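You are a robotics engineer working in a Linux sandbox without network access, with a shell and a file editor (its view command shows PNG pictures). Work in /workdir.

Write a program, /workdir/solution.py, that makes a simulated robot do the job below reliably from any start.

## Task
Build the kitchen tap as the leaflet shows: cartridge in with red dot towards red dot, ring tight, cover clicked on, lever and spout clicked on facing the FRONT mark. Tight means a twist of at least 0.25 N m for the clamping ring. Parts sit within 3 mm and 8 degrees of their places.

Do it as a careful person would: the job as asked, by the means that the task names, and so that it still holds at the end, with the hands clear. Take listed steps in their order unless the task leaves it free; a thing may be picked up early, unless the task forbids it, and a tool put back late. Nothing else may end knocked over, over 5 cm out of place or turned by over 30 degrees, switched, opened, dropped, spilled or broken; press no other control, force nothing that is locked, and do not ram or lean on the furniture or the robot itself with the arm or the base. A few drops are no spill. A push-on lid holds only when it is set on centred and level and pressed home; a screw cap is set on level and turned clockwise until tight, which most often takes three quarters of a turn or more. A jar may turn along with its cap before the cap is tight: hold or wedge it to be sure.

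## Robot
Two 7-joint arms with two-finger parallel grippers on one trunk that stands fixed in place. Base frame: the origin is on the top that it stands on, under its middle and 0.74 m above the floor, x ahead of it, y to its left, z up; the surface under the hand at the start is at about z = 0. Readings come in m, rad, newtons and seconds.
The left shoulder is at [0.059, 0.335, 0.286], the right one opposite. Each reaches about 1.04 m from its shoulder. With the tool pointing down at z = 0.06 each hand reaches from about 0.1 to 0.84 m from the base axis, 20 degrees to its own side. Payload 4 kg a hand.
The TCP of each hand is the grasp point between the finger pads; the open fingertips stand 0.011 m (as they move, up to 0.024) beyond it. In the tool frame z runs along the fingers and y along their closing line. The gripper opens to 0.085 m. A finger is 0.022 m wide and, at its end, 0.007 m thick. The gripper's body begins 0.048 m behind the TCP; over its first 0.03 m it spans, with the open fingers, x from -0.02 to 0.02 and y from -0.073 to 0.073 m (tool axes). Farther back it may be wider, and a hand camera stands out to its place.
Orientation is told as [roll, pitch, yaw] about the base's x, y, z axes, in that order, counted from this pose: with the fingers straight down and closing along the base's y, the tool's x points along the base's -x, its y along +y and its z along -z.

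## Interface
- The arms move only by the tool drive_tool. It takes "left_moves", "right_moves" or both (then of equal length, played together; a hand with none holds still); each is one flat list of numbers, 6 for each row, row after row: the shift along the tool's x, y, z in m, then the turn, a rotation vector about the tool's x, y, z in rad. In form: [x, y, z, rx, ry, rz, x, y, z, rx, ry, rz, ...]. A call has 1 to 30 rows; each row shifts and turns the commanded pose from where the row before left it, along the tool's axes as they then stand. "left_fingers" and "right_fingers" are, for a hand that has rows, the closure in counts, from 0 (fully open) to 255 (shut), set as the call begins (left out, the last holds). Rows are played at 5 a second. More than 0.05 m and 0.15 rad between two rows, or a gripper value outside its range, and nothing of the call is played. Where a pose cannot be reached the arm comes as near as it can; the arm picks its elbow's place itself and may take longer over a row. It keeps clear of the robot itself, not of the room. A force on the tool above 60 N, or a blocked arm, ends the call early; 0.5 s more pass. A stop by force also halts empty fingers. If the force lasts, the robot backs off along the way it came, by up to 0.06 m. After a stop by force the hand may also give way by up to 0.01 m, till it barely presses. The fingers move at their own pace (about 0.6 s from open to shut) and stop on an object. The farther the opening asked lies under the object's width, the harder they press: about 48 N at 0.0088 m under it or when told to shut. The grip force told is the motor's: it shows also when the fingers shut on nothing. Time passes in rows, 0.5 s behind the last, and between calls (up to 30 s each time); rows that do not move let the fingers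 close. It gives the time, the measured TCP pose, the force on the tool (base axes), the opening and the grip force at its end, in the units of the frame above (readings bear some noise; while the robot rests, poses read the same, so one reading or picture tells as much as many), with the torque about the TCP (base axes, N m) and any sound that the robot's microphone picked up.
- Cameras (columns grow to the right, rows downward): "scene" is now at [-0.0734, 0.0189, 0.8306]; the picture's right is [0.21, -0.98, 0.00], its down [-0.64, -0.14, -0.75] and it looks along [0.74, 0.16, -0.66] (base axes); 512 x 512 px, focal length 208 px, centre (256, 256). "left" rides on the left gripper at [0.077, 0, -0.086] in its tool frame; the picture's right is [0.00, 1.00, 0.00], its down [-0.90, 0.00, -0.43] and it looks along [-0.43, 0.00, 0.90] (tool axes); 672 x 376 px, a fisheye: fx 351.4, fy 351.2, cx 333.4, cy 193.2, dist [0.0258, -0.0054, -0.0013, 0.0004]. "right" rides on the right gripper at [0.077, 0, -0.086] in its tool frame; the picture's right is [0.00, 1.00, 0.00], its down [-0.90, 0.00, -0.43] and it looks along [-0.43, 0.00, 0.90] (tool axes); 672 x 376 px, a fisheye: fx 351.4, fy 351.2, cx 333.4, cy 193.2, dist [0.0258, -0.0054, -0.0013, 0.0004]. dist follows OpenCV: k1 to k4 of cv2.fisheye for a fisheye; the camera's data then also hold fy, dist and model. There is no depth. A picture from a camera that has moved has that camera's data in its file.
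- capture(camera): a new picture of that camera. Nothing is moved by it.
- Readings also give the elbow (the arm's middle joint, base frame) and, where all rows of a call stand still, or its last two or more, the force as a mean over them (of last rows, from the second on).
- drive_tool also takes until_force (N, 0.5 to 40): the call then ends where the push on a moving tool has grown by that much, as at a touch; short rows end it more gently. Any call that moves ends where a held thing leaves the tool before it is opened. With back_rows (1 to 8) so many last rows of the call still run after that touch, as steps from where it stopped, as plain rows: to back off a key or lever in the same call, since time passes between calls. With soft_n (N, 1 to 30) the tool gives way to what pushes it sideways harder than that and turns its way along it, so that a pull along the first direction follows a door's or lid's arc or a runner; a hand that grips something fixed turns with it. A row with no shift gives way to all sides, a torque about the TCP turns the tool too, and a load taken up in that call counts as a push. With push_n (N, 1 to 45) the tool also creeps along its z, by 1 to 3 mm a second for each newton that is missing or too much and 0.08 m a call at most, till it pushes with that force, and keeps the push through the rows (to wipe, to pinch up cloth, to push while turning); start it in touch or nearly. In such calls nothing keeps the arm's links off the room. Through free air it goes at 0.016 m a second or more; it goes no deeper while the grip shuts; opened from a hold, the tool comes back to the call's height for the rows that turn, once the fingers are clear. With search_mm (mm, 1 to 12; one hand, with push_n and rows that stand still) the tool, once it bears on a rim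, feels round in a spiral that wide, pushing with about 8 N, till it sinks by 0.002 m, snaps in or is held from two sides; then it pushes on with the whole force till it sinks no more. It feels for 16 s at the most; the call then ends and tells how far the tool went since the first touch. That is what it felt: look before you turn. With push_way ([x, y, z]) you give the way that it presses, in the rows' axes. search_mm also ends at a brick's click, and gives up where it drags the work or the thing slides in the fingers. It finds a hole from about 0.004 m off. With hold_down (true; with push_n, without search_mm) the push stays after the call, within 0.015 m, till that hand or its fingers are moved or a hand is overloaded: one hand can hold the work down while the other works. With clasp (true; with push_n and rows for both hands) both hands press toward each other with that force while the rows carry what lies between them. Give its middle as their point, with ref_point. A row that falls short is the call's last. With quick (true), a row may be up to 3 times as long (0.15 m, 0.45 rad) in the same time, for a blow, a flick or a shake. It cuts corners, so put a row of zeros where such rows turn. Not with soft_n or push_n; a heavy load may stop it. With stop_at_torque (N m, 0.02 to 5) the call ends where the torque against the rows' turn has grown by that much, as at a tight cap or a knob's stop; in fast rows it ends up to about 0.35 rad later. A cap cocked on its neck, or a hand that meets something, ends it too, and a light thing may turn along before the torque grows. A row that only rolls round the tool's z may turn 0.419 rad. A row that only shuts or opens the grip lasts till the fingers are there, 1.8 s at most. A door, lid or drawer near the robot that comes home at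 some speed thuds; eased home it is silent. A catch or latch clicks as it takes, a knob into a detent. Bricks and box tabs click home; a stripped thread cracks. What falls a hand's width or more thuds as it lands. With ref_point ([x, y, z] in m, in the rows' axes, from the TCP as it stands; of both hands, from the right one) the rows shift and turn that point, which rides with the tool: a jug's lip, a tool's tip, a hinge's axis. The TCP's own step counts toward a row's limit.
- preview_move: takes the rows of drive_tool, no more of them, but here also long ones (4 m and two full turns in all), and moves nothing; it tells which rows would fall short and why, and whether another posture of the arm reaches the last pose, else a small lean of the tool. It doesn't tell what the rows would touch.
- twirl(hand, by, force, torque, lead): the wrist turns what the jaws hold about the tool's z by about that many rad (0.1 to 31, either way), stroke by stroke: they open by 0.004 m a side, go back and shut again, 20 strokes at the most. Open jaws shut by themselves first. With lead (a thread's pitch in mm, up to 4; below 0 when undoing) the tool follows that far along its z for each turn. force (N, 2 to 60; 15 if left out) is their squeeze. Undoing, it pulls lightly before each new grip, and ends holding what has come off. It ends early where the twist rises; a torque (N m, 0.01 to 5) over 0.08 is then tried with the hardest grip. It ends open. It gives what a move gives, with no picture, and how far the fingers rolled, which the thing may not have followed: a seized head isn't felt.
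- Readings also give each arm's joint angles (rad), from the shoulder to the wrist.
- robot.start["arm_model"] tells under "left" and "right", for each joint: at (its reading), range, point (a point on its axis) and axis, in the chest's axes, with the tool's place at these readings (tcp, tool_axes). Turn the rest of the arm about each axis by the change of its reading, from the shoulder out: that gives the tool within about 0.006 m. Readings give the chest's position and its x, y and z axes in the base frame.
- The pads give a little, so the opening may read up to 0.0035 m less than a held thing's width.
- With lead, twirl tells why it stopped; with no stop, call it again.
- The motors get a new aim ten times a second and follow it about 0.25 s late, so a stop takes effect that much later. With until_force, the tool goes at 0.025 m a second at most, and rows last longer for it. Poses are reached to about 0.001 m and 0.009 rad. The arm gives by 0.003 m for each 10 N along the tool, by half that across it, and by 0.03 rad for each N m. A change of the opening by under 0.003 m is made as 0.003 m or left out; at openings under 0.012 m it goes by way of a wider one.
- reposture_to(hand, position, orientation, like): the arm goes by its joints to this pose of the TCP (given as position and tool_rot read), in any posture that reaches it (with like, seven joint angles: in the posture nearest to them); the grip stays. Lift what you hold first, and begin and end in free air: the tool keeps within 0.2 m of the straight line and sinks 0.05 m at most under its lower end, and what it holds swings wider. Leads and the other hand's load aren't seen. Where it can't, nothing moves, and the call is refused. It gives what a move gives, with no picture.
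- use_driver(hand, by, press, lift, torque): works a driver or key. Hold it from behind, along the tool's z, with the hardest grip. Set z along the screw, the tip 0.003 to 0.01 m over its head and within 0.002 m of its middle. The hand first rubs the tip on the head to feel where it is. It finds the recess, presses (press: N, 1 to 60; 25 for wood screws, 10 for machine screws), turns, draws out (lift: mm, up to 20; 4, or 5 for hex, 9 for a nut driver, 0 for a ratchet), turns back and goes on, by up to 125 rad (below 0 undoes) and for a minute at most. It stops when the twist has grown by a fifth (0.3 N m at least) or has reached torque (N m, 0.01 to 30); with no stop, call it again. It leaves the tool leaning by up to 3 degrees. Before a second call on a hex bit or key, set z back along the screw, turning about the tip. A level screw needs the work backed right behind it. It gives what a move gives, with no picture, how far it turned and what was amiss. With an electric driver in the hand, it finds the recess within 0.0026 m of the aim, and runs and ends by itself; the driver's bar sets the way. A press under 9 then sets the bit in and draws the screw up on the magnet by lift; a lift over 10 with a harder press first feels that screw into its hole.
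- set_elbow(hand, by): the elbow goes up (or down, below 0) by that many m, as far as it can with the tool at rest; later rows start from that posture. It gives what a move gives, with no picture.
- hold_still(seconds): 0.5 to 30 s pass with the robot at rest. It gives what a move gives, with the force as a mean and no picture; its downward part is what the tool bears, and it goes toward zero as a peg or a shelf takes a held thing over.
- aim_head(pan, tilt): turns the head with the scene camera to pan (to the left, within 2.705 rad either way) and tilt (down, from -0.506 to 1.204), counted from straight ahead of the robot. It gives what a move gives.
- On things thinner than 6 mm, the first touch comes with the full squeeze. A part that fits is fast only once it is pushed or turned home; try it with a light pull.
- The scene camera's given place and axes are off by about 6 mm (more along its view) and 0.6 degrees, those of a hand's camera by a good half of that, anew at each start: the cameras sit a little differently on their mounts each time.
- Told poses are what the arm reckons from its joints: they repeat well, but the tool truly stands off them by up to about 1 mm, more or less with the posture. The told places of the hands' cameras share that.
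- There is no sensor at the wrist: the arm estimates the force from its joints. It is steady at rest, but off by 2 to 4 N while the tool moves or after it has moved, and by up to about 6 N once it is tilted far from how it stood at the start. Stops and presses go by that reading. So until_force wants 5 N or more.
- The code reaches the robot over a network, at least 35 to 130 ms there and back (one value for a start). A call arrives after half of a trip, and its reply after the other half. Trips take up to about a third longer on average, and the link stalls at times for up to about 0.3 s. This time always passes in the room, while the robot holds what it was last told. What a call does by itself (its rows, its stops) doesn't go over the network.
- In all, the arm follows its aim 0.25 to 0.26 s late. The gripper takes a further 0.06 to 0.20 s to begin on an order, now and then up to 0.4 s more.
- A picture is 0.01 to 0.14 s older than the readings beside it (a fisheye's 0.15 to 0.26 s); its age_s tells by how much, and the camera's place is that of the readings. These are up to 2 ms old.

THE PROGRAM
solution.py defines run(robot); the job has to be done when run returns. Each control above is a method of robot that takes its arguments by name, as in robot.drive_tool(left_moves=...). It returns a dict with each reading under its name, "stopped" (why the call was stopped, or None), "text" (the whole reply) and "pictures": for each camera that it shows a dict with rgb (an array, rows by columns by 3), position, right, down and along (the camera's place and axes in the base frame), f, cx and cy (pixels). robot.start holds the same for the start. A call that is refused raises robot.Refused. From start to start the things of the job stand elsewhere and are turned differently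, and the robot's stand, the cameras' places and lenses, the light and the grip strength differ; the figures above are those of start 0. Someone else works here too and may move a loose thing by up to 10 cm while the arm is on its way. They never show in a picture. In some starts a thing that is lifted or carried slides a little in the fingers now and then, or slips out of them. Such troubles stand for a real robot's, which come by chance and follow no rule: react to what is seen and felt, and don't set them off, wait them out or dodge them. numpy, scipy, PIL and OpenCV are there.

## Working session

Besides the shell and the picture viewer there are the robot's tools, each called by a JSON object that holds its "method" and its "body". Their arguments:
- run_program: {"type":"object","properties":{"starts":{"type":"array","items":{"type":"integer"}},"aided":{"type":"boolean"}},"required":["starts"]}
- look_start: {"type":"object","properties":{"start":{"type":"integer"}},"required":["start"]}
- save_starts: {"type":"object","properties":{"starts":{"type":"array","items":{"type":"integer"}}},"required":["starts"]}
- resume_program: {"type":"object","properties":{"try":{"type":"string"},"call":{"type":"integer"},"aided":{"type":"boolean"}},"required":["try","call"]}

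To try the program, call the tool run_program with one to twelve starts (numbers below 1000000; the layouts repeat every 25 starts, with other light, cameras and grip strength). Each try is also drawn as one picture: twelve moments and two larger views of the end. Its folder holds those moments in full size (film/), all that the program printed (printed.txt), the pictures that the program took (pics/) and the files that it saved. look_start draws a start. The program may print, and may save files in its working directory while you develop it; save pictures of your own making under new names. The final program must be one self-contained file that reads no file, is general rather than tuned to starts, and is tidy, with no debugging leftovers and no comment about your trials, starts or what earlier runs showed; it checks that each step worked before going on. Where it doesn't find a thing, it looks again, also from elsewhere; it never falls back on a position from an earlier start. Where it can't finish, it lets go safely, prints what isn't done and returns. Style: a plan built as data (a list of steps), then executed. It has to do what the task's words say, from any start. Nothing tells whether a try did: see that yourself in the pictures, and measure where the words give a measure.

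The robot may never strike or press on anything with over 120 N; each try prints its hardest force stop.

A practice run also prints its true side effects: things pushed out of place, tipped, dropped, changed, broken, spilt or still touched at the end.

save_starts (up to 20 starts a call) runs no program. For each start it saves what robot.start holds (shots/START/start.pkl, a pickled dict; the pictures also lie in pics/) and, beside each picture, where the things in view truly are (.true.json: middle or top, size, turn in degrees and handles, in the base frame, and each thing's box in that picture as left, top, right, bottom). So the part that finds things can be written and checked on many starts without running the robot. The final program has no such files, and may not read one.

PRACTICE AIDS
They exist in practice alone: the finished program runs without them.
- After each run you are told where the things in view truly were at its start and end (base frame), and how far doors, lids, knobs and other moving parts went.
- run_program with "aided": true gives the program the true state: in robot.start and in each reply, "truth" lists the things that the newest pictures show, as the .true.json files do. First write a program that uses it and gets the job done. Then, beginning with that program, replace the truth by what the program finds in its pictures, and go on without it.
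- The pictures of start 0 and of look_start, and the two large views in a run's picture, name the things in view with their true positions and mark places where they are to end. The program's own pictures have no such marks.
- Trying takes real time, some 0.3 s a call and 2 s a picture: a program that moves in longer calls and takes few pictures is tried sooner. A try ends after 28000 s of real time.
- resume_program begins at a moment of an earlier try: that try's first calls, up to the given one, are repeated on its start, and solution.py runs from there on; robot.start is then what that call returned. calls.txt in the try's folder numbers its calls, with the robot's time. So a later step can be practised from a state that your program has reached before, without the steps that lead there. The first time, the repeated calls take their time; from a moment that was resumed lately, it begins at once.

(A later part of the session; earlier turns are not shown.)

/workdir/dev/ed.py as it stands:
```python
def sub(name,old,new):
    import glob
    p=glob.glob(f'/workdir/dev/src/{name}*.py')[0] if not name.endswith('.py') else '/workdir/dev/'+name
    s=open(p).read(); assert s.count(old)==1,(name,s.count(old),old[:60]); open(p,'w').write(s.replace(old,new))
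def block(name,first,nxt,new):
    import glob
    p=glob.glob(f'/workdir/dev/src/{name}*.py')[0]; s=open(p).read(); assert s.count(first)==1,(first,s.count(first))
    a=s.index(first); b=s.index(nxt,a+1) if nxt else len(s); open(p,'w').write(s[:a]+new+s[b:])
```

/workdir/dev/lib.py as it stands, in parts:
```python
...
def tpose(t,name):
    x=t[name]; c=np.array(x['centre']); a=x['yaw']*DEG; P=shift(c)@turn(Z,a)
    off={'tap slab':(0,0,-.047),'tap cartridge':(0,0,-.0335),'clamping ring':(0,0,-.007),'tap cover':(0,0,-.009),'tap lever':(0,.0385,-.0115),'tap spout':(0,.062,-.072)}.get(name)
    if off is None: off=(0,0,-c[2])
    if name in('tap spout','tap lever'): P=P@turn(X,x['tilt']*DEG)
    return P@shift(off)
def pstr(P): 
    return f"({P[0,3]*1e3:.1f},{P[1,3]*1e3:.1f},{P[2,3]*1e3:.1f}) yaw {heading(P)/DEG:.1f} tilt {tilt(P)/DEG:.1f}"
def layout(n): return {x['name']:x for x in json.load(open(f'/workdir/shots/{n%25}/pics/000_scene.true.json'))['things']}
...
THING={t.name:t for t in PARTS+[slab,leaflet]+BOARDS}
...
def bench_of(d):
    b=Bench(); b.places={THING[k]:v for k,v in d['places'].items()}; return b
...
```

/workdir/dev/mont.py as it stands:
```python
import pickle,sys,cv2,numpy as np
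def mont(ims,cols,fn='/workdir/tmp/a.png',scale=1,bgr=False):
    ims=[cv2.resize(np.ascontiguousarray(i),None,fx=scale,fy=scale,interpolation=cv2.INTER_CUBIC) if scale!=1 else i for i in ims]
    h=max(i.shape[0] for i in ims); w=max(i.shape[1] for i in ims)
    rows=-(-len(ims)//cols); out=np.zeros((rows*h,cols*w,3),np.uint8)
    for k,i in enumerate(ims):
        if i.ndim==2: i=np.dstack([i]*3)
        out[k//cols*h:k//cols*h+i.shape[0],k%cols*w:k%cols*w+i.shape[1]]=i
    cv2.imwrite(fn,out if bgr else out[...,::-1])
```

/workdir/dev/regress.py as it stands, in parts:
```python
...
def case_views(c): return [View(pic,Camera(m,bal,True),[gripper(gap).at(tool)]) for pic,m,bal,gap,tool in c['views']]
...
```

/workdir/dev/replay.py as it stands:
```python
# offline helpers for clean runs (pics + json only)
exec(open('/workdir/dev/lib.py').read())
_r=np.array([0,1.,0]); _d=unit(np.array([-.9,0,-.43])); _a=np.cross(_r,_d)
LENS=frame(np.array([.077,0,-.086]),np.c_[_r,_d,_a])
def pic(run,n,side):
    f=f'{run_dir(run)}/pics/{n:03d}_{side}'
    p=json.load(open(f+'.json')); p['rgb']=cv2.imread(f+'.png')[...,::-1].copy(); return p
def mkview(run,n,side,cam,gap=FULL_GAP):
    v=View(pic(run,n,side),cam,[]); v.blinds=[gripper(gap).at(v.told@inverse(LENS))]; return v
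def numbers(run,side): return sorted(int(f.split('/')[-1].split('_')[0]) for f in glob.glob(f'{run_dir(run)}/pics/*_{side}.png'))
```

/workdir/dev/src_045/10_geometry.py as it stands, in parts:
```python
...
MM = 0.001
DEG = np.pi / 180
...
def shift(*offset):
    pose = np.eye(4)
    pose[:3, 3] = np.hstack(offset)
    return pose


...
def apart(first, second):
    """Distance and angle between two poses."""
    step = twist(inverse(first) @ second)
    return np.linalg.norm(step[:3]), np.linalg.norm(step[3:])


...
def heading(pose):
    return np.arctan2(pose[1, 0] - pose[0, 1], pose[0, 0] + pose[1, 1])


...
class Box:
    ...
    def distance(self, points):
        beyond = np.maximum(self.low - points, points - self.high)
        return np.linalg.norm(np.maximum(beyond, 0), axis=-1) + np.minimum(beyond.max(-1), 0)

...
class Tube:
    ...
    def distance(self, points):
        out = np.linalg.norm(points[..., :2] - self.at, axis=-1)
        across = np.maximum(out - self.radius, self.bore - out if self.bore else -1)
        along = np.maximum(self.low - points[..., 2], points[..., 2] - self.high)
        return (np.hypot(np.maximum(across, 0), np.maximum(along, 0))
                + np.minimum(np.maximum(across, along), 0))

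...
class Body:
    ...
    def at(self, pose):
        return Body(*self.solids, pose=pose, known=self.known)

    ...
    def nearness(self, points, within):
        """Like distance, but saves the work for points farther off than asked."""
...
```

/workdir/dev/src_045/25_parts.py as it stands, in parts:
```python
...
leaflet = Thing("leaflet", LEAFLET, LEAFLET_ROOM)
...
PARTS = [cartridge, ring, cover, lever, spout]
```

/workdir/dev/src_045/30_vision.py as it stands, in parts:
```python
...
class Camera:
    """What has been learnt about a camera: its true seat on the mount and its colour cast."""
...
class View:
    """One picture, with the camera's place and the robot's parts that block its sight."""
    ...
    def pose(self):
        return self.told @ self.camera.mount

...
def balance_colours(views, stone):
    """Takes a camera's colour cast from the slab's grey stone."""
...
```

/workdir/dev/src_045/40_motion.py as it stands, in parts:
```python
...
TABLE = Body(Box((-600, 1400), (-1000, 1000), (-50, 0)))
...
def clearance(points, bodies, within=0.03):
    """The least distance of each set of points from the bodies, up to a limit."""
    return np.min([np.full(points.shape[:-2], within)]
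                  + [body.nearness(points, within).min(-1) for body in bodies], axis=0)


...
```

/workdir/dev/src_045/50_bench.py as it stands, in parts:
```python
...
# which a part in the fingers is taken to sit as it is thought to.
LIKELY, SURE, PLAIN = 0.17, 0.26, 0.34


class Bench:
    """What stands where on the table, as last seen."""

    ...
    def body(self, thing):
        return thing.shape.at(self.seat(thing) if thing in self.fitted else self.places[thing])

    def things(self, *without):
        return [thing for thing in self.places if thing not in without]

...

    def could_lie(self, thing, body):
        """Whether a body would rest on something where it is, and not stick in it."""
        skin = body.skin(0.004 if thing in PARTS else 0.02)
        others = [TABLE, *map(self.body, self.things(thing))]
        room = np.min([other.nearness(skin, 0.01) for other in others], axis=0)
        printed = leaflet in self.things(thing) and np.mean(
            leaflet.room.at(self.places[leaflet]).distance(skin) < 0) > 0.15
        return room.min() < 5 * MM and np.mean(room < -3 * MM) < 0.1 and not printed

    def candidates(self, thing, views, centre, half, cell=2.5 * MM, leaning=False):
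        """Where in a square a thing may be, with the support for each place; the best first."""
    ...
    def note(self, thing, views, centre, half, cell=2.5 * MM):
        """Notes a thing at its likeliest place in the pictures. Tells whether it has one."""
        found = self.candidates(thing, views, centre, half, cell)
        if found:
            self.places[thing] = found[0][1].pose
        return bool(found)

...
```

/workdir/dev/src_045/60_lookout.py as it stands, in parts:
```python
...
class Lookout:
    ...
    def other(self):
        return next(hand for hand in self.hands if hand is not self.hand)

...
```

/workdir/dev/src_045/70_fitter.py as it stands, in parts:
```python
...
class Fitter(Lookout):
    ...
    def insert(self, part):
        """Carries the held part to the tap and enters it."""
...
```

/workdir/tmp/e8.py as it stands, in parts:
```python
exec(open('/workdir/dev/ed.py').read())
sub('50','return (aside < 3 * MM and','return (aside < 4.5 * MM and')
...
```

View /workdir/tmp/a.png

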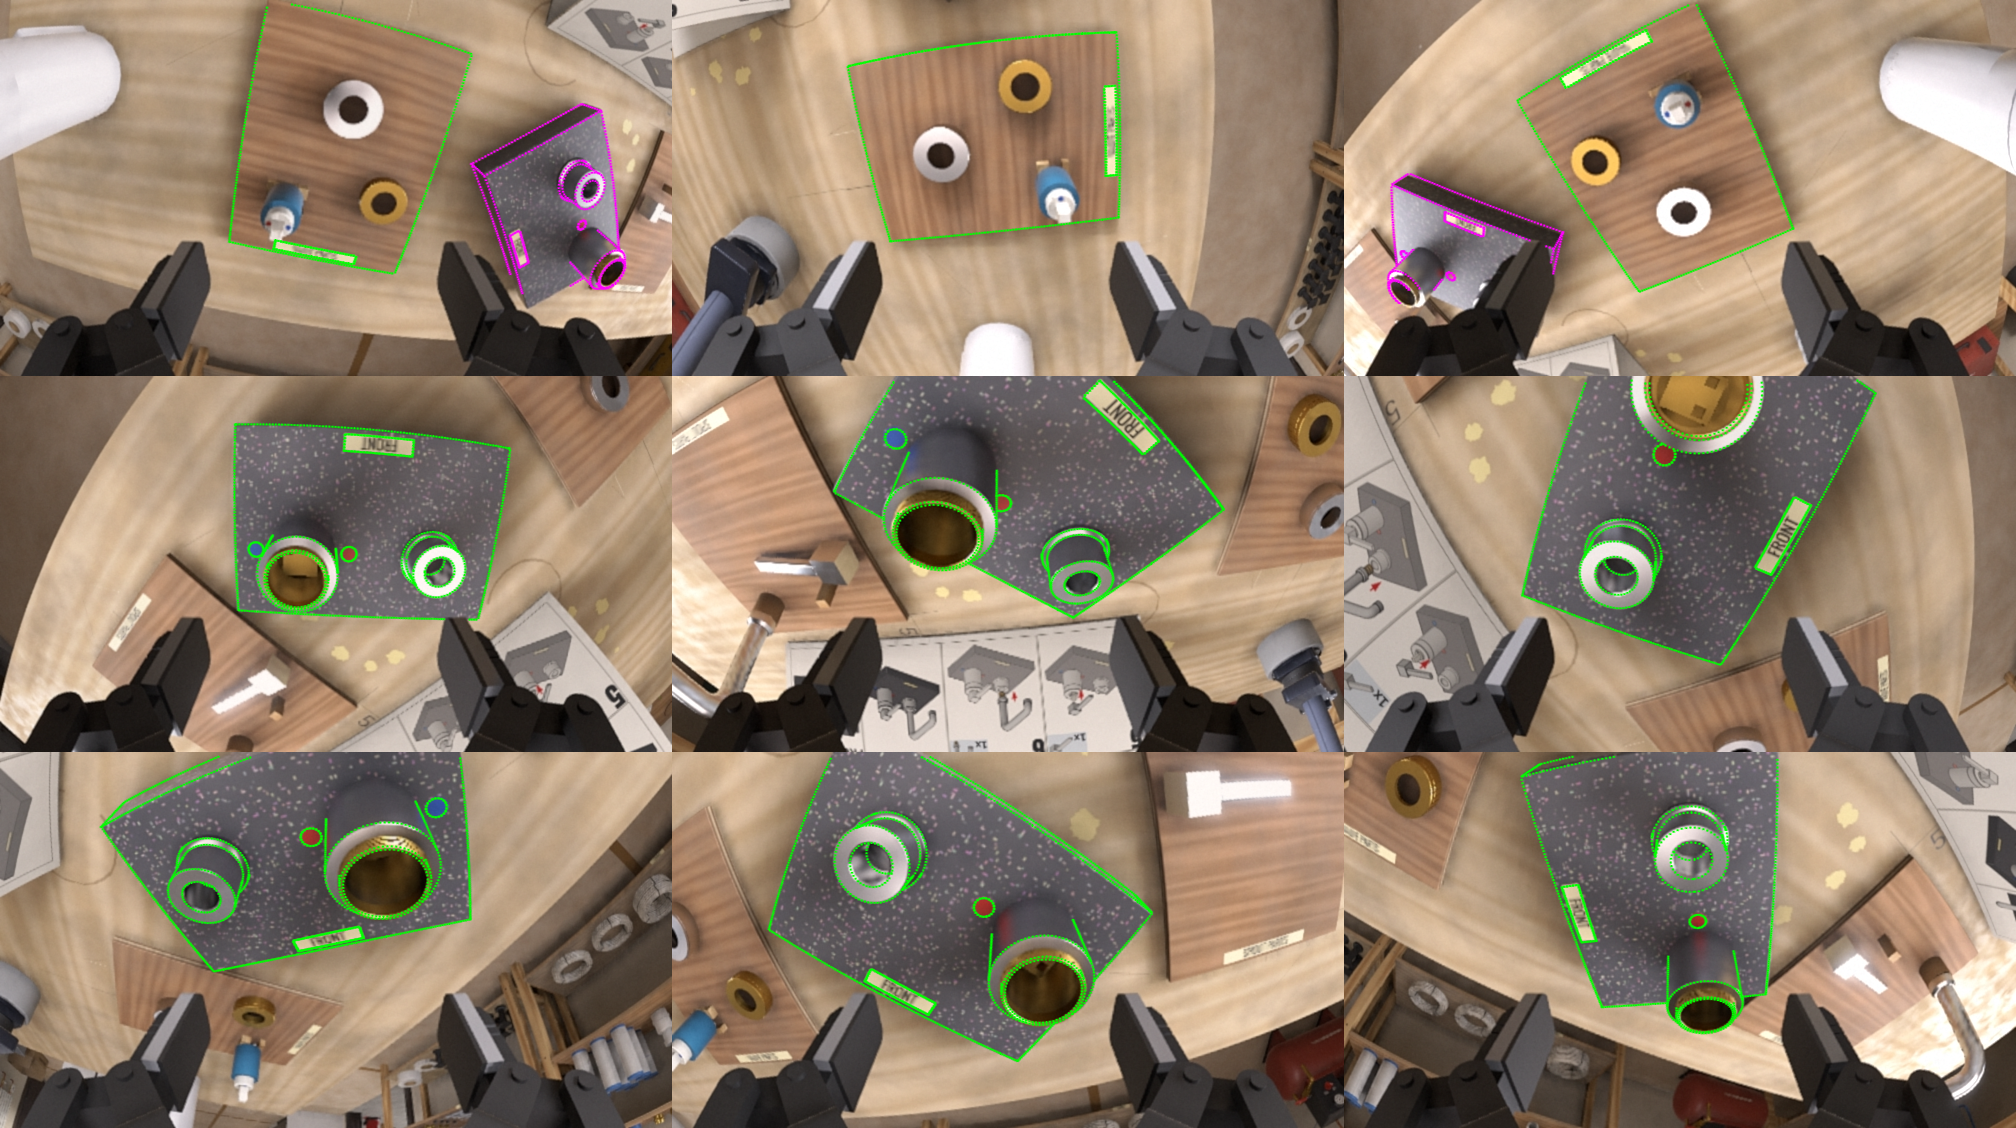

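```bash
cd /workdir && python - <<'EOF'
import glob,re
for d in sorted(glob.glob('runs/04[56]_*')):
    s=''.join({'drive_tool':'d','reposture_to':'r','hold_still':'','capture':'C','twirl':'T','aim_head':'A'}[l.split()[3]] for l in open(d+'/calls.txt'))
    s=re.sub(r'd+','d',s); s=re.sub(r'r+C','V',s); s=re.sub(r'(dT)+',lambda m:f'T{len(m.group())//2}',s); s=re.sub(r'V{2,}',lambda m:f'V{len(m.group())}',s); s=re.sub(r'r+','r',s)
    print(d[-3:],s)
EOF
cat dev/regress.py dev/reg.sh; ls runs/046_start414/pics/*right.png | xargs -n1 basename | cut -d_ -f1 | tr '\n' ' '
```

```text
400 drACV20dVdCdVdCdCdrdCV3dVdCdV2rdCdCT7drdCV3dVdCdVdCdCdrdrdCV3dVdCdVdCdCdrdrdCV3dVdCdV2rdCdCdrdCVdVdCdrdCVr
401 drACV20dVdCdVdCdCdrdCV3dVdCdV2rdCdCT7drdCV3rdVdCdV7dVdCdVdrdCVdVdCdVdrdCVdVdCdVdCdCdrdrdCVrdCVdVdCdV2rdCdCdrdrdCV3dVdCdV2rdCdCdrdCVdVdCdrdCVr
402 drACV20dVdCdVdCdCdrdCV3dVdCdVdCdCT7drdCV3dVdCdVdCdCdrdrdCV3dVdCdVdCdCdrdrdCV3dVdCdVdCdCdrdCVdVdCdrdCVr
403 drACV20dVdCdVdCdCdrdCV3dVdCdVdCdCT7drdCV3dVdCdVdCdCdrdrdCV3dVdCdrdCV4dVdCdV2rdCdCdrdrdCV3dVdCdVdCdCdrdCVdVdCdrdCVr
404 drACV20dVdCdrdCV4dVdCdrdCV4dVdCdVdrdCVrdVdCdVdV2dVdCdVdCdCdrdCV3dVdCdVdCdCT7drdCV3dVdCdVdCdCdrdrdCVrdCVdVdCdVdCdCdrdrdCV3dVdCdVdCdCdrdCVdVdCdrdCVr
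405 drACV20dVdCdVdCdCdrdCV3dVdCdVdCdCT7drdCV3dVdCdVdCdCdrdrdCV3dVdCdV2rdCdCdrdrdCV3dVdCdVdCdCdrdCVdVdCdrdCVr
406 drACV20dVdCdVdrdCVdVdCdVdCdCdV2rdCVdVdCdVdCdCT7dV2rdCVdVdCdVdCdCdrdV4dVdCdVrdCrdCdCdrdrdCV3dVdCdV2rdCdCdrdCVdVdCdrdCVr
407 drACV20dVdCdVdCdCdrdCV3dVdCdVdCdCT7drdCV3dVdCdVdCdCdrdrdCV3dVdCdVdrdCVdVdCdV2rdCdCdrdrdCV3dVdCdV2rdCdCdrdCVdVdCdrdCVr
408 drACV20dVdCdV2rdCdCdV2rdCVdVdCdVdCdCT7dV2rdCVdVdCdV2rdCdCdrdV4dVdCdVrdCrdCdCdrdrdCV3dVdCdV2rdCdCdrdCVdVdCdrdCVr
409 drACV20dVdCdV2rdCdCdrdCV3dVdCdV2rdCdCT7drdCV3dVdCdVdCdCdrdrdCV3dVdCdV2rdCdCdrdrdCV3dVdCdrdCV4dVdCdVdrdCVdVdCdVdCdCdrdCVdVdCdrdCVr
410 drACV20rdVdCdVdCdCdrdCV3dVdCdVdCdCT7drdCV3dVdCdVdCdCdrdrdCV3dVdCdV2rdCdCdrdrdCV3dVdCdVdCdCdrdCVdVdCdrdCVr
411 drACV20dVdCdVdCdCdrdCV3dVdCdVdCdCT7drdCV3dVdCdVdCdCdrdrdCV3dVdCdVdCdCdrdrdCV3dVdCdVdCdCdrdCVdVdCdrdCVr
412 drACV20dVdCdVdCdCdrdCV3dVdCdVdCdCT7drdCV3dVdCdVdCdCdrdrdCV3dVdCdV2rdCdCdrdrdCV3dVdCdV2rdCdCdrdCVdVdCdrdCVr
413 drACV20dVdCdVdCdCdrdCV3dVrdCV6dVdCdVdCdCT7drdCV3dVdCdVdCdCdrdrdCV3dVdCdVdCdCdrdrdCV3dVdCdVdCdCdrdCVdVdCdrdCVr
414 drACV20dVdCdVdCdCdV2rdCVdVdrdCV6dVdCdVdCdCT7dV2rdCVdVdCdVdCdCdrdV4dVdCdVdCdCdrdrdCV3dVdCdVdCdCdrdCVdVdCdrdCVr
415 drACV20dVdCdVdCdCdrdCV3dVrdCV6dVdCdVdCdCT7drdCV3dVdCdVdCdCdrdrdCV3dVdCdVdCdCdrdrdCV3dVdCdVdCdCdrdCVdVdCdrdCVr
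416 drACV20dVdCdVdCdCdrdCV3dVdCdVdCdCT7drdCV3dVdCdVdCdCdrdrdCV3dVdCdVdCdCdrdrdCV3dVdCdVdCdCVrdrdCVdVdCdrdCVr
417 drACV20dVdCdV2rdCdCdrdCV3dVdCdrdCV4dVdCdVdCdCT8drdCV3dVdCdrdCV4dVdCdVdrdCVdVdCdrdCV4dVdCdrdCV4dVdCdVdCdCdrdrdCV3dVdCdVdrdCVdVdCdVdCdCdrdrdCV3dVdCdV2rdCdCdrdCVdVdCdrdCVr
418 drACV57dVdCdVdCdCdrdCV3dVdCdVdCdCVrT7drdCV3dVdCdV2rdCdCdrdrdCV3dVdCdV2rdCdCdrdrdCV3dVdCdVdCdCdrdCVdVdCdrdCVr
419 drACV20dVdCdVdCdCdrdCV3dVdCdVdCdCT7drdCV3dVdCdVdCdCdrdrdCV3dVdCdVdCdCdrdrdCV3dVdCdVdCdCdrdCVdVdCdrdCVr
420 drACV20dVdCdVdCdCdrdCV3dVdCdVdCdCT7drdCV3dVdCdV2rdCdCdrdrdCV3dVdCdVdCdCdrdrdCV3dVdCdVdCdCdrdCVdVdCdrdCVr
421 drACV20dVdCdV2rdCdCdrdCV3dVdCdVdCdCT8drdCV3dVdCdVdCdCdrdrdCV3dVdCdV2rdCdCdrdrdCV3dVdCdVdCdCdrdCVdVdCdrdCVr
422 drACV20dVdCdV2rdCdCdrdCV3dVdCdrdCV4dVdCdVdCdCT7drdCV3dVdCdVdCdCdrdrdCV3dVdCdV2rdCdCdrdV2rdCVdVdCdV2rdCdCdrdCVdVdCdrdCVr
423 drACV20dVdCdVdrdCVrdVdCdV2rdCdCdrdCV3dVdCdVdCdCT7drdCV3dVrdCV6dVdCdV2rdCdCdrdrdCV3dVdCdV2rdCdCdrdrdCV3dVdCdVdCdCdrdCVdVdCdrdCVr
# regress.py cases.pkl half(0/1) [patch.py]
import sys; A=sys.argv[1:]
exec(open('/workdir/dev/lib.py').read())
for f in A[2:]: exec(open(f).read())
OFF={'cartridge':(0,0,.0335),'clamping ring':(0,0,.007),'cover':(0,0,.009),'lever':(0,-.0385,.0115),'spout':(0,-.062,.074)}
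Bench.usual_poses=lambda s,t:[]
def case_views(c): return [View(pic,Camera(m,bal,True),[gripper(gap).at(tool)]) for pic,m,bal,gap,tool in c['views']]
if __name__=='__main__':
  for i,c in enumerate(pickle.load(open(A[0],'rb'))):
    if i%2!=int(A[1]): continue
    p=THING[c['part']]; b=bench_of(c); t=time.process_time()
    size=np.linalg.norm(p.shape.skin(.01)-p.shape.middle,axis=1).max()
    found=b.candidates(p,case_views(c),c['centre'],.24 if c['wide'] else size+.04)
    errs=[np.linalg.norm(carry(x.pose,OFF[p.name])-c['truth']['centre']) for _,x in found]
    rank=next((k for k,e in enumerate(errs) if e<.008),-1); false=max([s for (s,_),e in zip(found,errs) if e>=.008],default=0)
    print(i,c['run'],c['call'],p.name.split()[-1],'wide' if c['wide'] else 'close','tilt',c['truth']['tilt'],'z',c['truth']['centre'][2],'rank',rank,f"true {found[rank][0] if rank>=0 else 0:.2f} false {false:.2f} {time.process_time()-t:.0f}s",flush=True)
#!/bin/bash
# reg.sh tag [patch]
cd /workdir/dev; export OMP_NUM_THREADS=1; t=$1; shift
python regress.py ../tmp/cases.pkl 0 "$@" > ../tmp/reg_$t.0 & python regress.py ../tmp/cases.pkl 1 "$@" > ../tmp/reg_$t.1; wait
sort -n ../tmp/reg_$t.[01] > ../tmp/reg_$t.txt; grep -v "rank 0" ../tmp/reg_$t.txt; awk '{s+=$NF; n++; if($11==0)k++} END{print k"/"n, s" s"}' ../tmp/reg_$t.txt
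000 053 057 060 064 067 071 076 080 084 088 091 096 109 117 128 145 166 169 174 191 194 197 201 204 207 211 215 228 236 248 261 353 356 360 372 381 392 405 
```

```bash
cd /workdir && sed -n 128,175p runs/046_start414/calls.txt | awk '{printf "%s:%s:%s ", $1,$2,substr($4,1,4)}'; python - <<'EOF'
import sys; sys.path.insert(0,'dev')
from mont import mont
import cv2,glob
P='runs/046_start414/pics/'
fs=[f for f in sorted(glob.glob(P+'*.png')) if 145<=int(f.split('/')[-1][:3])<=215]
print([f.split('/')[-1] for f in fs])
mont([cv2.imread(f) for f in fs[:12]],3,'tmp/a.png',bgr=True)
EOF
```

```text
128:296.0:repo 129:297.2:hold 130:297.3:capt 131:303.7:repo 132:304.9:hold 133:305.0:capt 134:321.4:repo 135:325.4:repo 136:326.5:driv 137:327.8:hold 138:327.9:capt 139:333.5:repo 140:334.8:hold 141:334.9:capt 142:340.9:driv 143:343.4:repo 144:344.7:hold 145:344.7:capt 146:347.4:driv 147:348.5:hold 148:349.2:driv 149:350.3:hold 150:351.1:driv 151:352.1:hold 152:352.9:driv 153:354.0:hold 154:354.7:driv 155:356.3:driv 156:357.2:driv 157:358.6:driv 158:362.6:repo 159:364.2:driv 160:365.5:hold 161:365.5:capt 162:371.0:repo 163:372.3:hold 164:372.3:capt 165:378.2:repo 166:379.5:hold 167:379.6:capt 168:385.6:repo 169:386.9:hold 170:386.9:capt 171:392.8:repo 172:394.0:hold 173:394.1:capt 174:402.7:repo 175:404.0:hold ['145_right.png', '156_left.png', '160_left.png', '166_right.png', '169_right.png', '174_right.png', '191_right.png', '194_right.png', '197_right.png', '201_right.png', '204_right.png', '207_right.png', '211_right.png', '215_right.png']
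```

View /workdir/tmp/a.png

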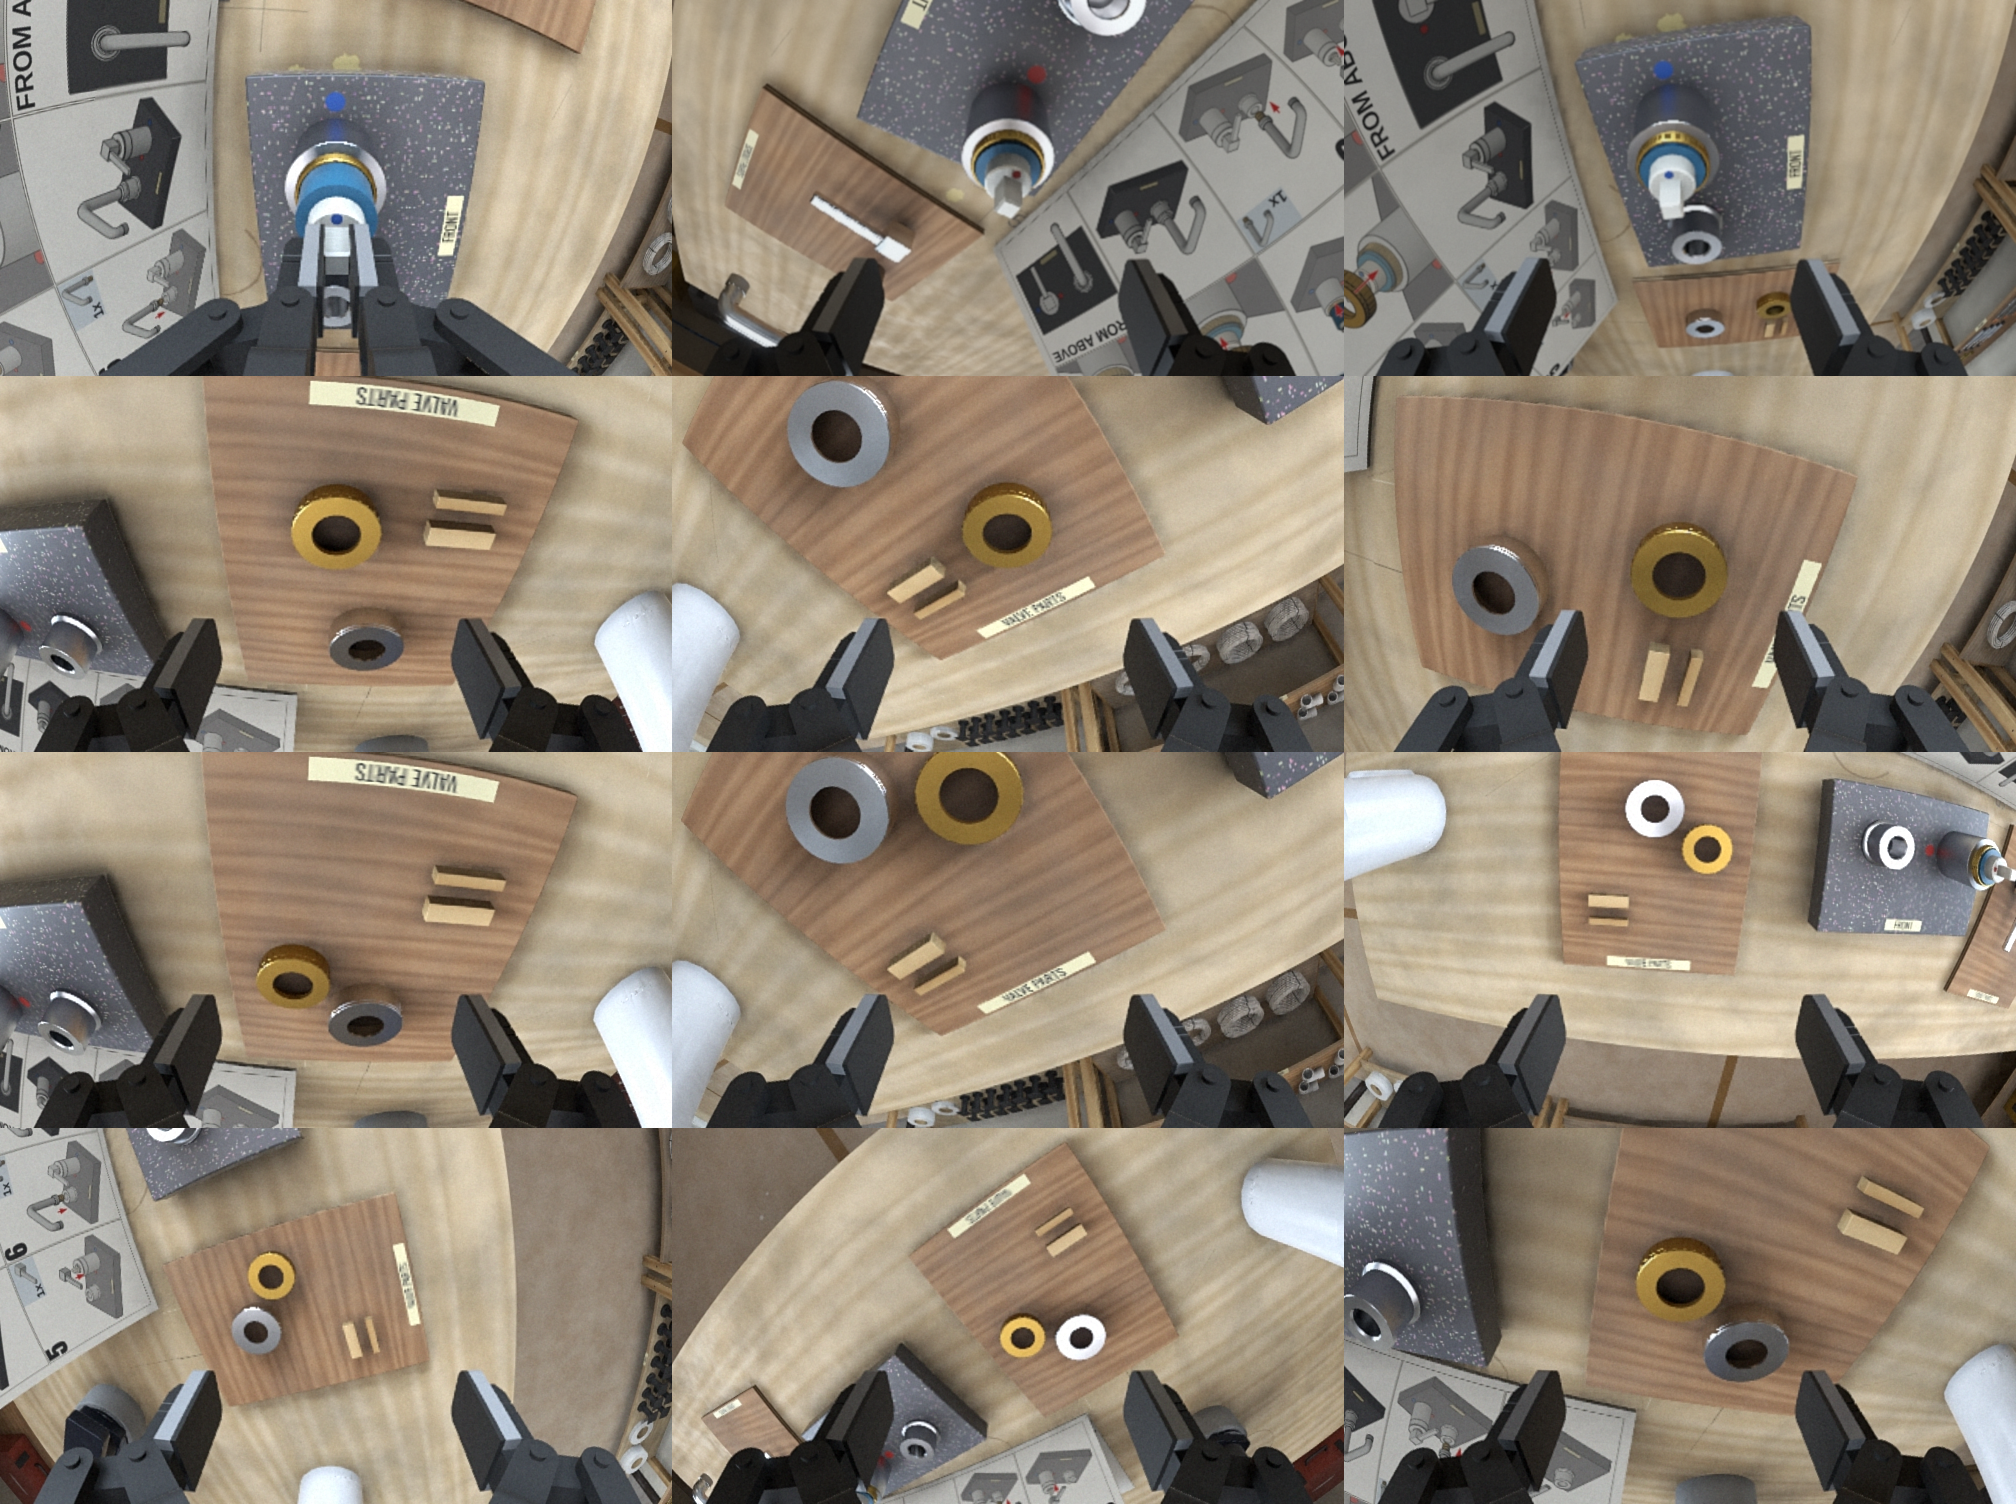

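```bash
cd /workdir && ls -la tmp/cases.pkl && time dev/reg.sh before
```

```text
-rw-r--r-- 1 agent agent 154868419 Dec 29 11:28 tmp/cases.pkl
47 030_start114 624 spout wide tilt 3 z 0.08 rank -1 true 0.00 false 0.24 9s
81/82 457 s
real	4m12.854s
user	7m36.219s
sys	0m0.582s
```

```bash
cd /workdir && python - <<'EOF'
exec(open('/workdir/dev/ed.py').read())
sub('50','''        """Whether a body would rest on something where it is, and not stick in it."""
        skin = body.skin(0.004 if thing in PARTS else 0.02)
        others = [TABLE, *map(self.body, self.things(thing))]
        room = np.min([other.nearness(skin, 0.01) for other in others], axis=0)
        printed = leaflet in self.things(thing) and np.mean(
            leaflet.room.at(self.places[leaflet]).distance(skin) < 0) > 0.15
        return room.min() < 5 * MM and np.mean(room < -3 * MM) < 0.1 and not printed
''','''        """Whether a body would rest on something where it is, and not stick in it."""
        skin = body.skin(0.004 if thing in PARTS else 0.02)
        others = [TABLE, *map(self.body, self.things(thing))]
        rooms = clearance(np.array([skin + rise * Z for rise in HEIGHT_ERRORS])[:, :, None], others)
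        fits = (rooms.min(1) < 5 * MM) & (np.mean(rooms < -3 * MM, axis=1) < 0.1)
        printed = leaflet in self.things(thing) and np.mean(
            leaflet.room.at(self.places[leaflet]).distance(skin) < 0) > 0.15
        return fits.any() and not printed
''')
sub('50','''LIKELY, SURE, PLAIN = 0.17, 0.26, 0.34
''','''LIKELY, SURE, PLAIN = 0.17, 0.26, 0.34

# Pictures from above tell a thing's height less exactly than its place on the table.
HEIGHT_ERRORS = (-3 * MM, 0, 4 * MM)
''')
EOF
OMP_NUM_THREADS=1 python tmp/r418.py; time dev/reg.sh after; paste <(awk '{print $1,$2,$4,$5,$11,$13,$15}' tmp/reg_before.txt) <(awk '{print $11,$13,$15}' tmp/reg_after.txt) | awk '$5!=$8||$6!=$9||$7!=$10'
```

```text
True [  3.1   1.7  -1.1  -0.0   0.4   0.6]
True [  3.2   1.7  -1.2  -0.0   0.4   0.6] [0.97 1.01 1.02]
(480.1,17.5,-1.2) yaw -3.9 tilt 0.2 [0.97 1.01 1.02]
[(np.float64(0.62), '(285.3,-157.2,-3.7) yaw 43.1 tilt 0.5'), (np.float64(0.28), '(359.0,-235.8,-5.4) yaw 43.2 tilt 0.3'), (np.float64(0.25), '(285.3,-113.6,-4.7) yaw 133.2 tilt 0.3')]
cartridge [(np.float64(0.4), '(291.6,-226.0,13.9) yaw 44.8 tilt 0.3')]
clamping ring [(np.float64(0.69), '(348.0,-148.2,5.2) yaw 0.0 tilt 1.1')]
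cover [(np.float64(0.69), '(253.5,-123.5,5.2) yaw 0.0 tilt 0.7'), (np.float64(0.17), '(263.5,-137.9,38.2) yaw -53.5 tilt 100.3')]
(89, 92) [(np.float64(0.39), '(291.1,-225.4,15.5) yaw 47.1 tilt 0.7')]
  true (291.1,-225.4,15.5) yaw 47.0 tilt 0.6 0.44 0.39 True
(107, 110) [(np.float64(0.35), '(291.1,-225.4,15.4) yaw 46.8 tilt 0.6')]
  true (291.1,-225.4,15.4) yaw 46.7 tilt 0.6 0.4 0.35 True
(185, 188) [(np.float64(0.38), '(291.2,-225.6,15.3) yaw 46.5 tilt 0.6')]
  true (291.2,-225.6,15.3) yaw 46.4 tilt 0.6 0.42 0.37 True
47 030_start114 624 spout wide tilt 3 z 0.08 rank -1 true 0.00 false 0.24 9s
81/82 454 s
15 030_start100 lever close 0 0.53 0.23	0 0.53 0.25
46 030_start114 lever wide 0 0.41 0.23	0 0.41 0.26
60 030_start120 lever close 0 0.52 0.20	0 0.52 0.26
78 030_start120 lever close 0 0.48 0.20	0 0.48 0.31
real	4m11.195s
user	7m32.575s
sys	0m0.521s
```

```bash
cd /workdir/dev && cat > ../tmp/four.py <<'EOF'
import sys; sys.argv=['x','../tmp/cases.pkl','0']
__name__='lib'; exec(open('/workdir/dev/regress.py').read())
C=pickle.load(open('../tmp/cases.pkl','rb'))
for HEIGHT_ERRORS in ((0,4*MM),(0,3*MM),(-3*MM,0)):
  for i in (15,46,60,78):
    c=C[i]; p=THING[c['part']]; b=bench_of(c); size=np.linalg.norm(p.shape.skin(.01)-p.shape.middle,axis=1).max()
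    f=b.candidates(p,case_views(c),c['centre'],.24 if c['wide'] else size+.04)
    print(HEIGHT_ERRORS,i,[(round(float(s),2),pstr(x.pose)) for s,x in f[:2]])
EOF
OMP_NUM_THREADS=1 python ../tmp/four.py
```

```text
(0, 0.004) 15 [(0.53, '(386.3,97.6,22.9) yaw 53.0 tilt 179.2'), (0.25, '(361.8,83.1,-4.1) yaw 124.9 tilt 12.5')]
(0, 0.004) 46 [(0.41, '(649.9,265.2,31.2) yaw 26.1 tilt 175.9'), (0.26, '(677.2,170.5,-6.6) yaw -168.5 tilt 18.9')]
(0, 0.004) 60 [(0.52, '(373.3,279.1,32.1) yaw 31.4 tilt 179.6'), (0.26, '(280.0,239.4,-6.5) yaw 109.1 tilt 11.4')]
(0, 0.004) 78 [(0.48, '(410.1,-333.3,31.3) yaw 170.0 tilt 179.8'), (0.31, '(453.5,-239.8,-6.8) yaw -24.6 tilt 3.3')]
(0, 0.003) 15 [(0.53, '(386.3,97.6,22.9) yaw 53.0 tilt 179.2'), (0.25, '(361.8,83.1,-4.1) yaw 124.9 tilt 12.5')]
(0, 0.003) 46 [(0.41, '(649.9,265.2,31.2) yaw 26.1 tilt 175.9'), (0.26, '(677.2,170.5,-6.6) yaw -168.5 tilt 18.9')]
(0, 0.003) 60 [(0.52, '(373.3,279.1,32.1) yaw 31.4 tilt 179.6'), (0.26, '(280.0,239.4,-6.5) yaw 109.1 tilt 11.4')]
(0, 0.003) 78 [(0.48, '(410.1,-333.3,31.3) yaw 170.0 tilt 179.8'), (0.2, '(400.8,-362.8,-2.6) yaw 157.8 tilt 5.5')]
(-0.003, 0) 15 [(0.53, '(386.3,97.6,22.9) yaw 53.0 tilt 179.2'), (0.23, '(361.6,79.2,2.8) yaw 125.9 tilt 13.5')]
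(-0.003, 0) 46 [(0.41, '(649.9,265.2,31.2) yaw 26.1 tilt 175.9'), (0.23, '(663.3,266.3,41.1) yaw 3.2 tilt 88.9')]
(-0.003, 0) 60 [(0.52, '(373.3,279.1,32.1) yaw 31.4 tilt 179.6'), (0.2, '(277.0,243.8,32.4) yaw 104.9 tilt 172.3')]
(-0.003, 0) 78 [(0.48, '(410.1,-333.3,31.3) yaw 170.0 tilt 179.8'), (0.2, '(400.8,-362.8,-2.6) yaw 157.8 tilt 5.5')]
```

```bash
cd /workdir && cp dev/src_045/50_bench.py dev/src/50_bench.py && cat > tmp/overview.py <<'EOF'
exec(open('/workdir/dev/replay.py').read())
import os
runs=[os.path.basename(d) for p in ('04[56]','031','037') for d in sorted(glob.glob(f'/workdir/runs/{p}_*'))]
for run in runs[int(sys.argv[1])::2]:
    n=int(run.split('start')[1]); T=layout(n); b=Bench(); ahead=np.array([.45,0,0])
    views=[View(pic(run,numbers(run,'scene')[1],'scene'),Camera(),[])]
    ok=[b.note(t,views,ahead,.7,6*MM) for t in (leaflet,slab)]
    if not all(ok): print(n,'NOT FOUND',ok); continue
    balance_colours(views,b.body(slab)); f=b.candidates(any_board,views,b.body(slab).middle,.55,6*MM)
    two=[f[0]]+[x for x in f if apart(x[1].pose,f[0][1].pose)[0]>.18][:1] if f else []
    err=lambda P,name:np.linalg.norm(P[:2,3]-tpose(T,name)[:2,3])*1e3
    rest=[s for s,x in f if min(err(x.pose,k) for k in ('valve parts board','spout parts board'))>150]
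    print(n,f"leaflet {err(b.places[leaflet],'tap leaflet'):.0f} y{(heading(b.places[leaflet])/DEG-T['tap leaflet']['yaw']+360)%360:.0f} slab {err(b.places[slab],'tap slab'):.0f} z{b.places[slab][2,3]*1e3:.1f} boards",*[f"{s:.2f}/{min(err(x.pose,k) for k in ('valve parts board','spout parts board')):.0f}" for s,x in two],f'false {max(rest,default=0):.2f}',flush=True)
EOF
export OMP_NUM_THREADS=1; time (python tmp/overview.py 0 > tmp/ov_b0.txt 2>&1 & python tmp/overview.py 1 > tmp/ov_b1.txt 2>&1; wait)
python - <<'EOF'
exec(open('/workdir/dev/ed.py').read())
sub('50','''    def could_lie(self, thing, body):
''','''    def table_under(self, thing, body):
        """The table, level with the nearest board or slab, since pictures misjudge heights."""
        flats = map(self.body, self.things(leaflet, *PARTS)) if thing in PARTS else [body]
        nearest = min(flats, key=lambda flat: np.linalg.norm(flat.middle - body.middle))
        return TABLE.at(shift(0, 0, nearest.pose[2, 3]))

    def could_lie(self, thing, body):
''')
sub('50','''others = [TABLE, *map(self.body, self.things(thing))]''','''others = [self.table_under(thing, body), *map(self.body, self.things(thing))]''')
EOF
time (python tmp/overview.py 0 > tmp/ov_a0.txt 2>&1 & python tmp/overview.py 1 > tmp/ov_a1.txt 2>&1; wait)
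paste <(sort tmp/ov_b[01].txt) <(sort tmp/ov_a[01].txt) | column -t -s $'\t'
```

```text
real	0m38.626s
user	1m16.254s
sys	0m0.235s

real	0m38.588s
user	1m15.606s
sys	0m0.207s
bash: column: command not found
```

```bash
cd /workdir && paste <(sort tmp/ov_b[01].txt) <(sort tmp/ov_a[01].txt)
```

```text
200 leaflet 15 y359 slab 12 z-0.2 boards 0.66/14 0.61/15 false 0.00	200 leaflet 15 y359 slab 12 z-0.2 boards 0.66/14 0.61/15 false 0.00
202 leaflet 18 y360 slab 16 z-0.6 boards 0.62/17 0.58/19 false 0.33	202 leaflet 18 y360 slab 16 z-0.6 boards 0.62/17 0.58/19 false 0.33
204 leaflet 10 y1 slab 9 z0.0 boards 0.58/6 0.55/12 false 0.00	204 leaflet 10 y1 slab 9 z0.0 boards 0.58/6 0.55/12 false 0.00
206 leaflet 17 y1 slab 6 z-0.1 boards 0.62/8 0.58/7 false 0.00	206 leaflet 17 y1 slab 6 z-0.1 boards 0.62/8 0.58/7 false 0.00
207 leaflet 12 y0 slab 11 z-0.4 boards 0.64/11 0.56/13 false 0.00	207 leaflet 12 y0 slab 11 z-0.4 boards 0.64/11 0.56/13 false 0.00
209 leaflet 12 y360 slab 14 z-0.1 boards 0.66/11 0.61/14 false 0.00	209 leaflet 12 y360 slab 14 z-0.1 boards 0.66/11 0.61/14 false 0.00
210 leaflet 8 y360 slab 9 z-0.2 boards 0.65/9 0.59/10 false 0.00	210 leaflet 8 y360 slab 9 z-0.2 boards 0.65/9 0.59/10 false 0.00
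212 leaflet 6 y1 slab 9 z-0.6 boards 0.67/8 0.61/8 false 0.00	212 leaflet 6 y1 slab 9 z-0.6 boards 0.67/8 0.61/8 false 0.00
213 leaflet 14 y0 slab 17 z-0.5 boards 0.60/19 0.55/20 false 0.00	213 leaflet 14 y0 slab 17 z-0.5 boards 0.60/19 0.55/20 false 0.00
215 leaflet 23 y1 slab 20 z-0.1 boards 0.62/18 0.57/25 false 0.00	215 leaflet 23 y1 slab 20 z-0.1 boards 0.62/18 0.57/25 false 0.00
217 leaflet 10 y1 slab 11 z-0.5 boards 0.63/16 0.61/9 false 0.00	217 leaflet 10 y1 slab 11 z-0.5 boards 0.63/16 0.61/9 false 0.00
219 leaflet 7 y0 slab 16 z0.1 boards 0.57/19 0.57/11 false 0.00	219 leaflet 7 y0 slab 16 z0.1 boards 0.57/19 0.57/11 false 0.00
300 leaflet 28 y360 slab 21 z-0.1 boards 0.62/28 0.55/17 false 0.00	300 leaflet 28 y360 slab 21 z-0.1 boards 0.62/28 0.55/17 false 0.00
303 leaflet 17 y360 slab 15 z-0.2 boards 0.57/17 0.55/16 false 0.00	303 leaflet 17 y360 slab 15 z-0.2 boards 0.57/17 0.55/16 false 0.00
306 leaflet 11 y1 slab 5 z-0.3 boards 0.62/7 0.56/4 false 0.00	306 leaflet 11 y1 slab 5 z-0.3 boards 0.62/7 0.56/4 false 0.00
323 leaflet 9 y0 slab 9 z-0.5 boards 0.67/9 0.53/13 false 0.00	323 leaflet 9 y0 slab 9 z-0.5 boards 0.67/9 0.53/13 false 0.00
400 leaflet 10 y1 slab 9 z-0.0 boards 0.60/7 0.60/7 false 0.00	400 leaflet 10 y1 slab 9 z-0.0 boards 0.60/7 0.60/7 false 0.00
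401 leaflet 10 y0 slab 13 z0.1 boards 0.62/8 0.61/16 false 0.00	401 leaflet 10 y0 slab 13 z0.1 boards 0.62/8 0.61/16 false 0.00
402 leaflet 4 y0 slab 7 z-0.4 boards 0.68/6 0.60/3 false 0.00	402 leaflet 4 y0 slab 7 z-0.4 boards 0.68/6 0.60/3 false 0.00
403 leaflet 20 y2 slab 11 z-0.2 boards 0.58/12 0.56/15 false 0.00	403 leaflet 20 y2 slab 11 z-0.2 boards 0.58/12 0.56/15 false 0.00
404 leaflet 15 y1 slab 14 z-0.3 boards 0.64/16 0.61/14 false 0.29	404 leaflet 15 y1 slab 14 z-0.3 boards 0.64/16 0.61/14 false 0.29
405 leaflet 9 y1 slab 7 z-0.4 boards 0.60/6 0.58/13 false 0.00	405 leaflet 9 y1 slab 7 z-0.4 boards 0.60/6 0.58/13 false 0.00
406 leaflet 8 y1 slab 13 z0.3 boards 0.65/8 0.52/16 false 0.00	406 leaflet 8 y1 slab 13 z0.3 boards 0.65/8 0.52/16 false 0.00
407 leaflet 12 y1 slab 11 z-0.1 boards 0.60/12 0.57/8 false 0.26	407 leaflet 12 y1 slab 11 z-0.1 boards 0.60/12 0.57/8 false 0.26
408 leaflet 4 y360 slab 4 z-0.3 boards 0.69/3 0.63/3 false 0.00	408 leaflet 4 y360 slab 4 z-0.3 boards 0.69/3 0.63/3 false 0.00
409 leaflet 11 y0 slab 12 z0.2 boards 0.65/7 0.56/18 false 0.00	409 leaflet 11 y0 slab 12 z0.2 boards 0.65/7 0.56/18 false 0.00
410 leaflet 7 y359 slab 7 z-0.3 boards 0.64/7 0.59/8 false 0.00	410 leaflet 7 y359 slab 7 z-0.3 boards 0.64/7 0.59/8 false 0.00
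411 leaflet 4 y360 slab 4 z-0.1 boards 0.65/2 0.53/3 false 0.00	411 leaflet 4 y360 slab 4 z-0.1 boards 0.65/2 0.53/3 false 0.00
412 leaflet 14 y1 slab 12 z0.3 boards 0.65/8 0.52/20 false 0.00	412 leaflet 14 y1 slab 12 z0.3 boards 0.65/8 0.52/20 false 0.00
413 leaflet 13 y0 slab 18 z-0.5 boards 0.63/20 0.59/16 false 0.00	413 leaflet 13 y0 slab 18 z-0.5 boards 0.63/20 0.59/16 false 0.00
414 leaflet 1 y2 slab 6 z-0.6 boards 0.65/7 0.59/6 false 0.33	414 leaflet 1 y2 slab 6 z-0.6 boards 0.65/7 0.59/6 false 0.33
415 leaflet 6 y0 slab 7 z-0.6 boards 0.64/8 0.58/10 false 0.00	415 leaflet 6 y0 slab 7 z-0.6 boards 0.64/8 0.58/10 false 0.00
416 leaflet 10 y1 slab 14 z-0.4 boards 0.66/15 0.62/15 false 0.00	416 leaflet 10 y1 slab 14 z-0.4 boards 0.66/15 0.62/15 false 0.00
417 leaflet 3 y1 slab 5 z-0.5 boards 0.63/9 0.60/5 false 0.00	417 leaflet 3 y1 slab 5 z-0.5 boards 0.63/9 0.60/5 false 0.00
418 leaflet 15 y0 slab 14 z-0.4 boards 0.58/13 0.57/15 false 0.00	418 leaflet 15 y0 slab 14 z-0.4 boards 0.58/13 0.57/15 false 0.00
419 leaflet 9 y359 slab 7 z-0.2 boards 0.65/10 0.60/6 false 0.00	419 leaflet 9 y359 slab 7 z-0.2 boards 0.65/10 0.60/6 false 0.00
420 leaflet 9 y1 slab 13 z-0.4 boards 0.63/15 0.59/13 false 0.33	420 leaflet 9 y1 slab 13 z-0.4 boards 0.63/15 0.59/13 false 0.33
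421 leaflet 7 y0 slab 8 z-0.2 boards 0.67/7 0.61/11 false 0.00	421 leaflet 7 y0 slab 8 z-0.2 boards 0.67/7 0.61/11 false 0.00
422 leaflet 1 y360 slab 9 z-0.1 boards 0.57/5 0.54/8 false 0.00	422 leaflet 1 y360 slab 9 z-0.1 boards 0.57/5 0.54/8 false 0.00
423 leaflet 1 y2 slab 5 z-0.3 boards 0.65/3 0.61/4 false 0.00	423 leaflet 1 y2 slab 5 z-0.3 boards 0.65/3 0.61/4 false 0.00
```

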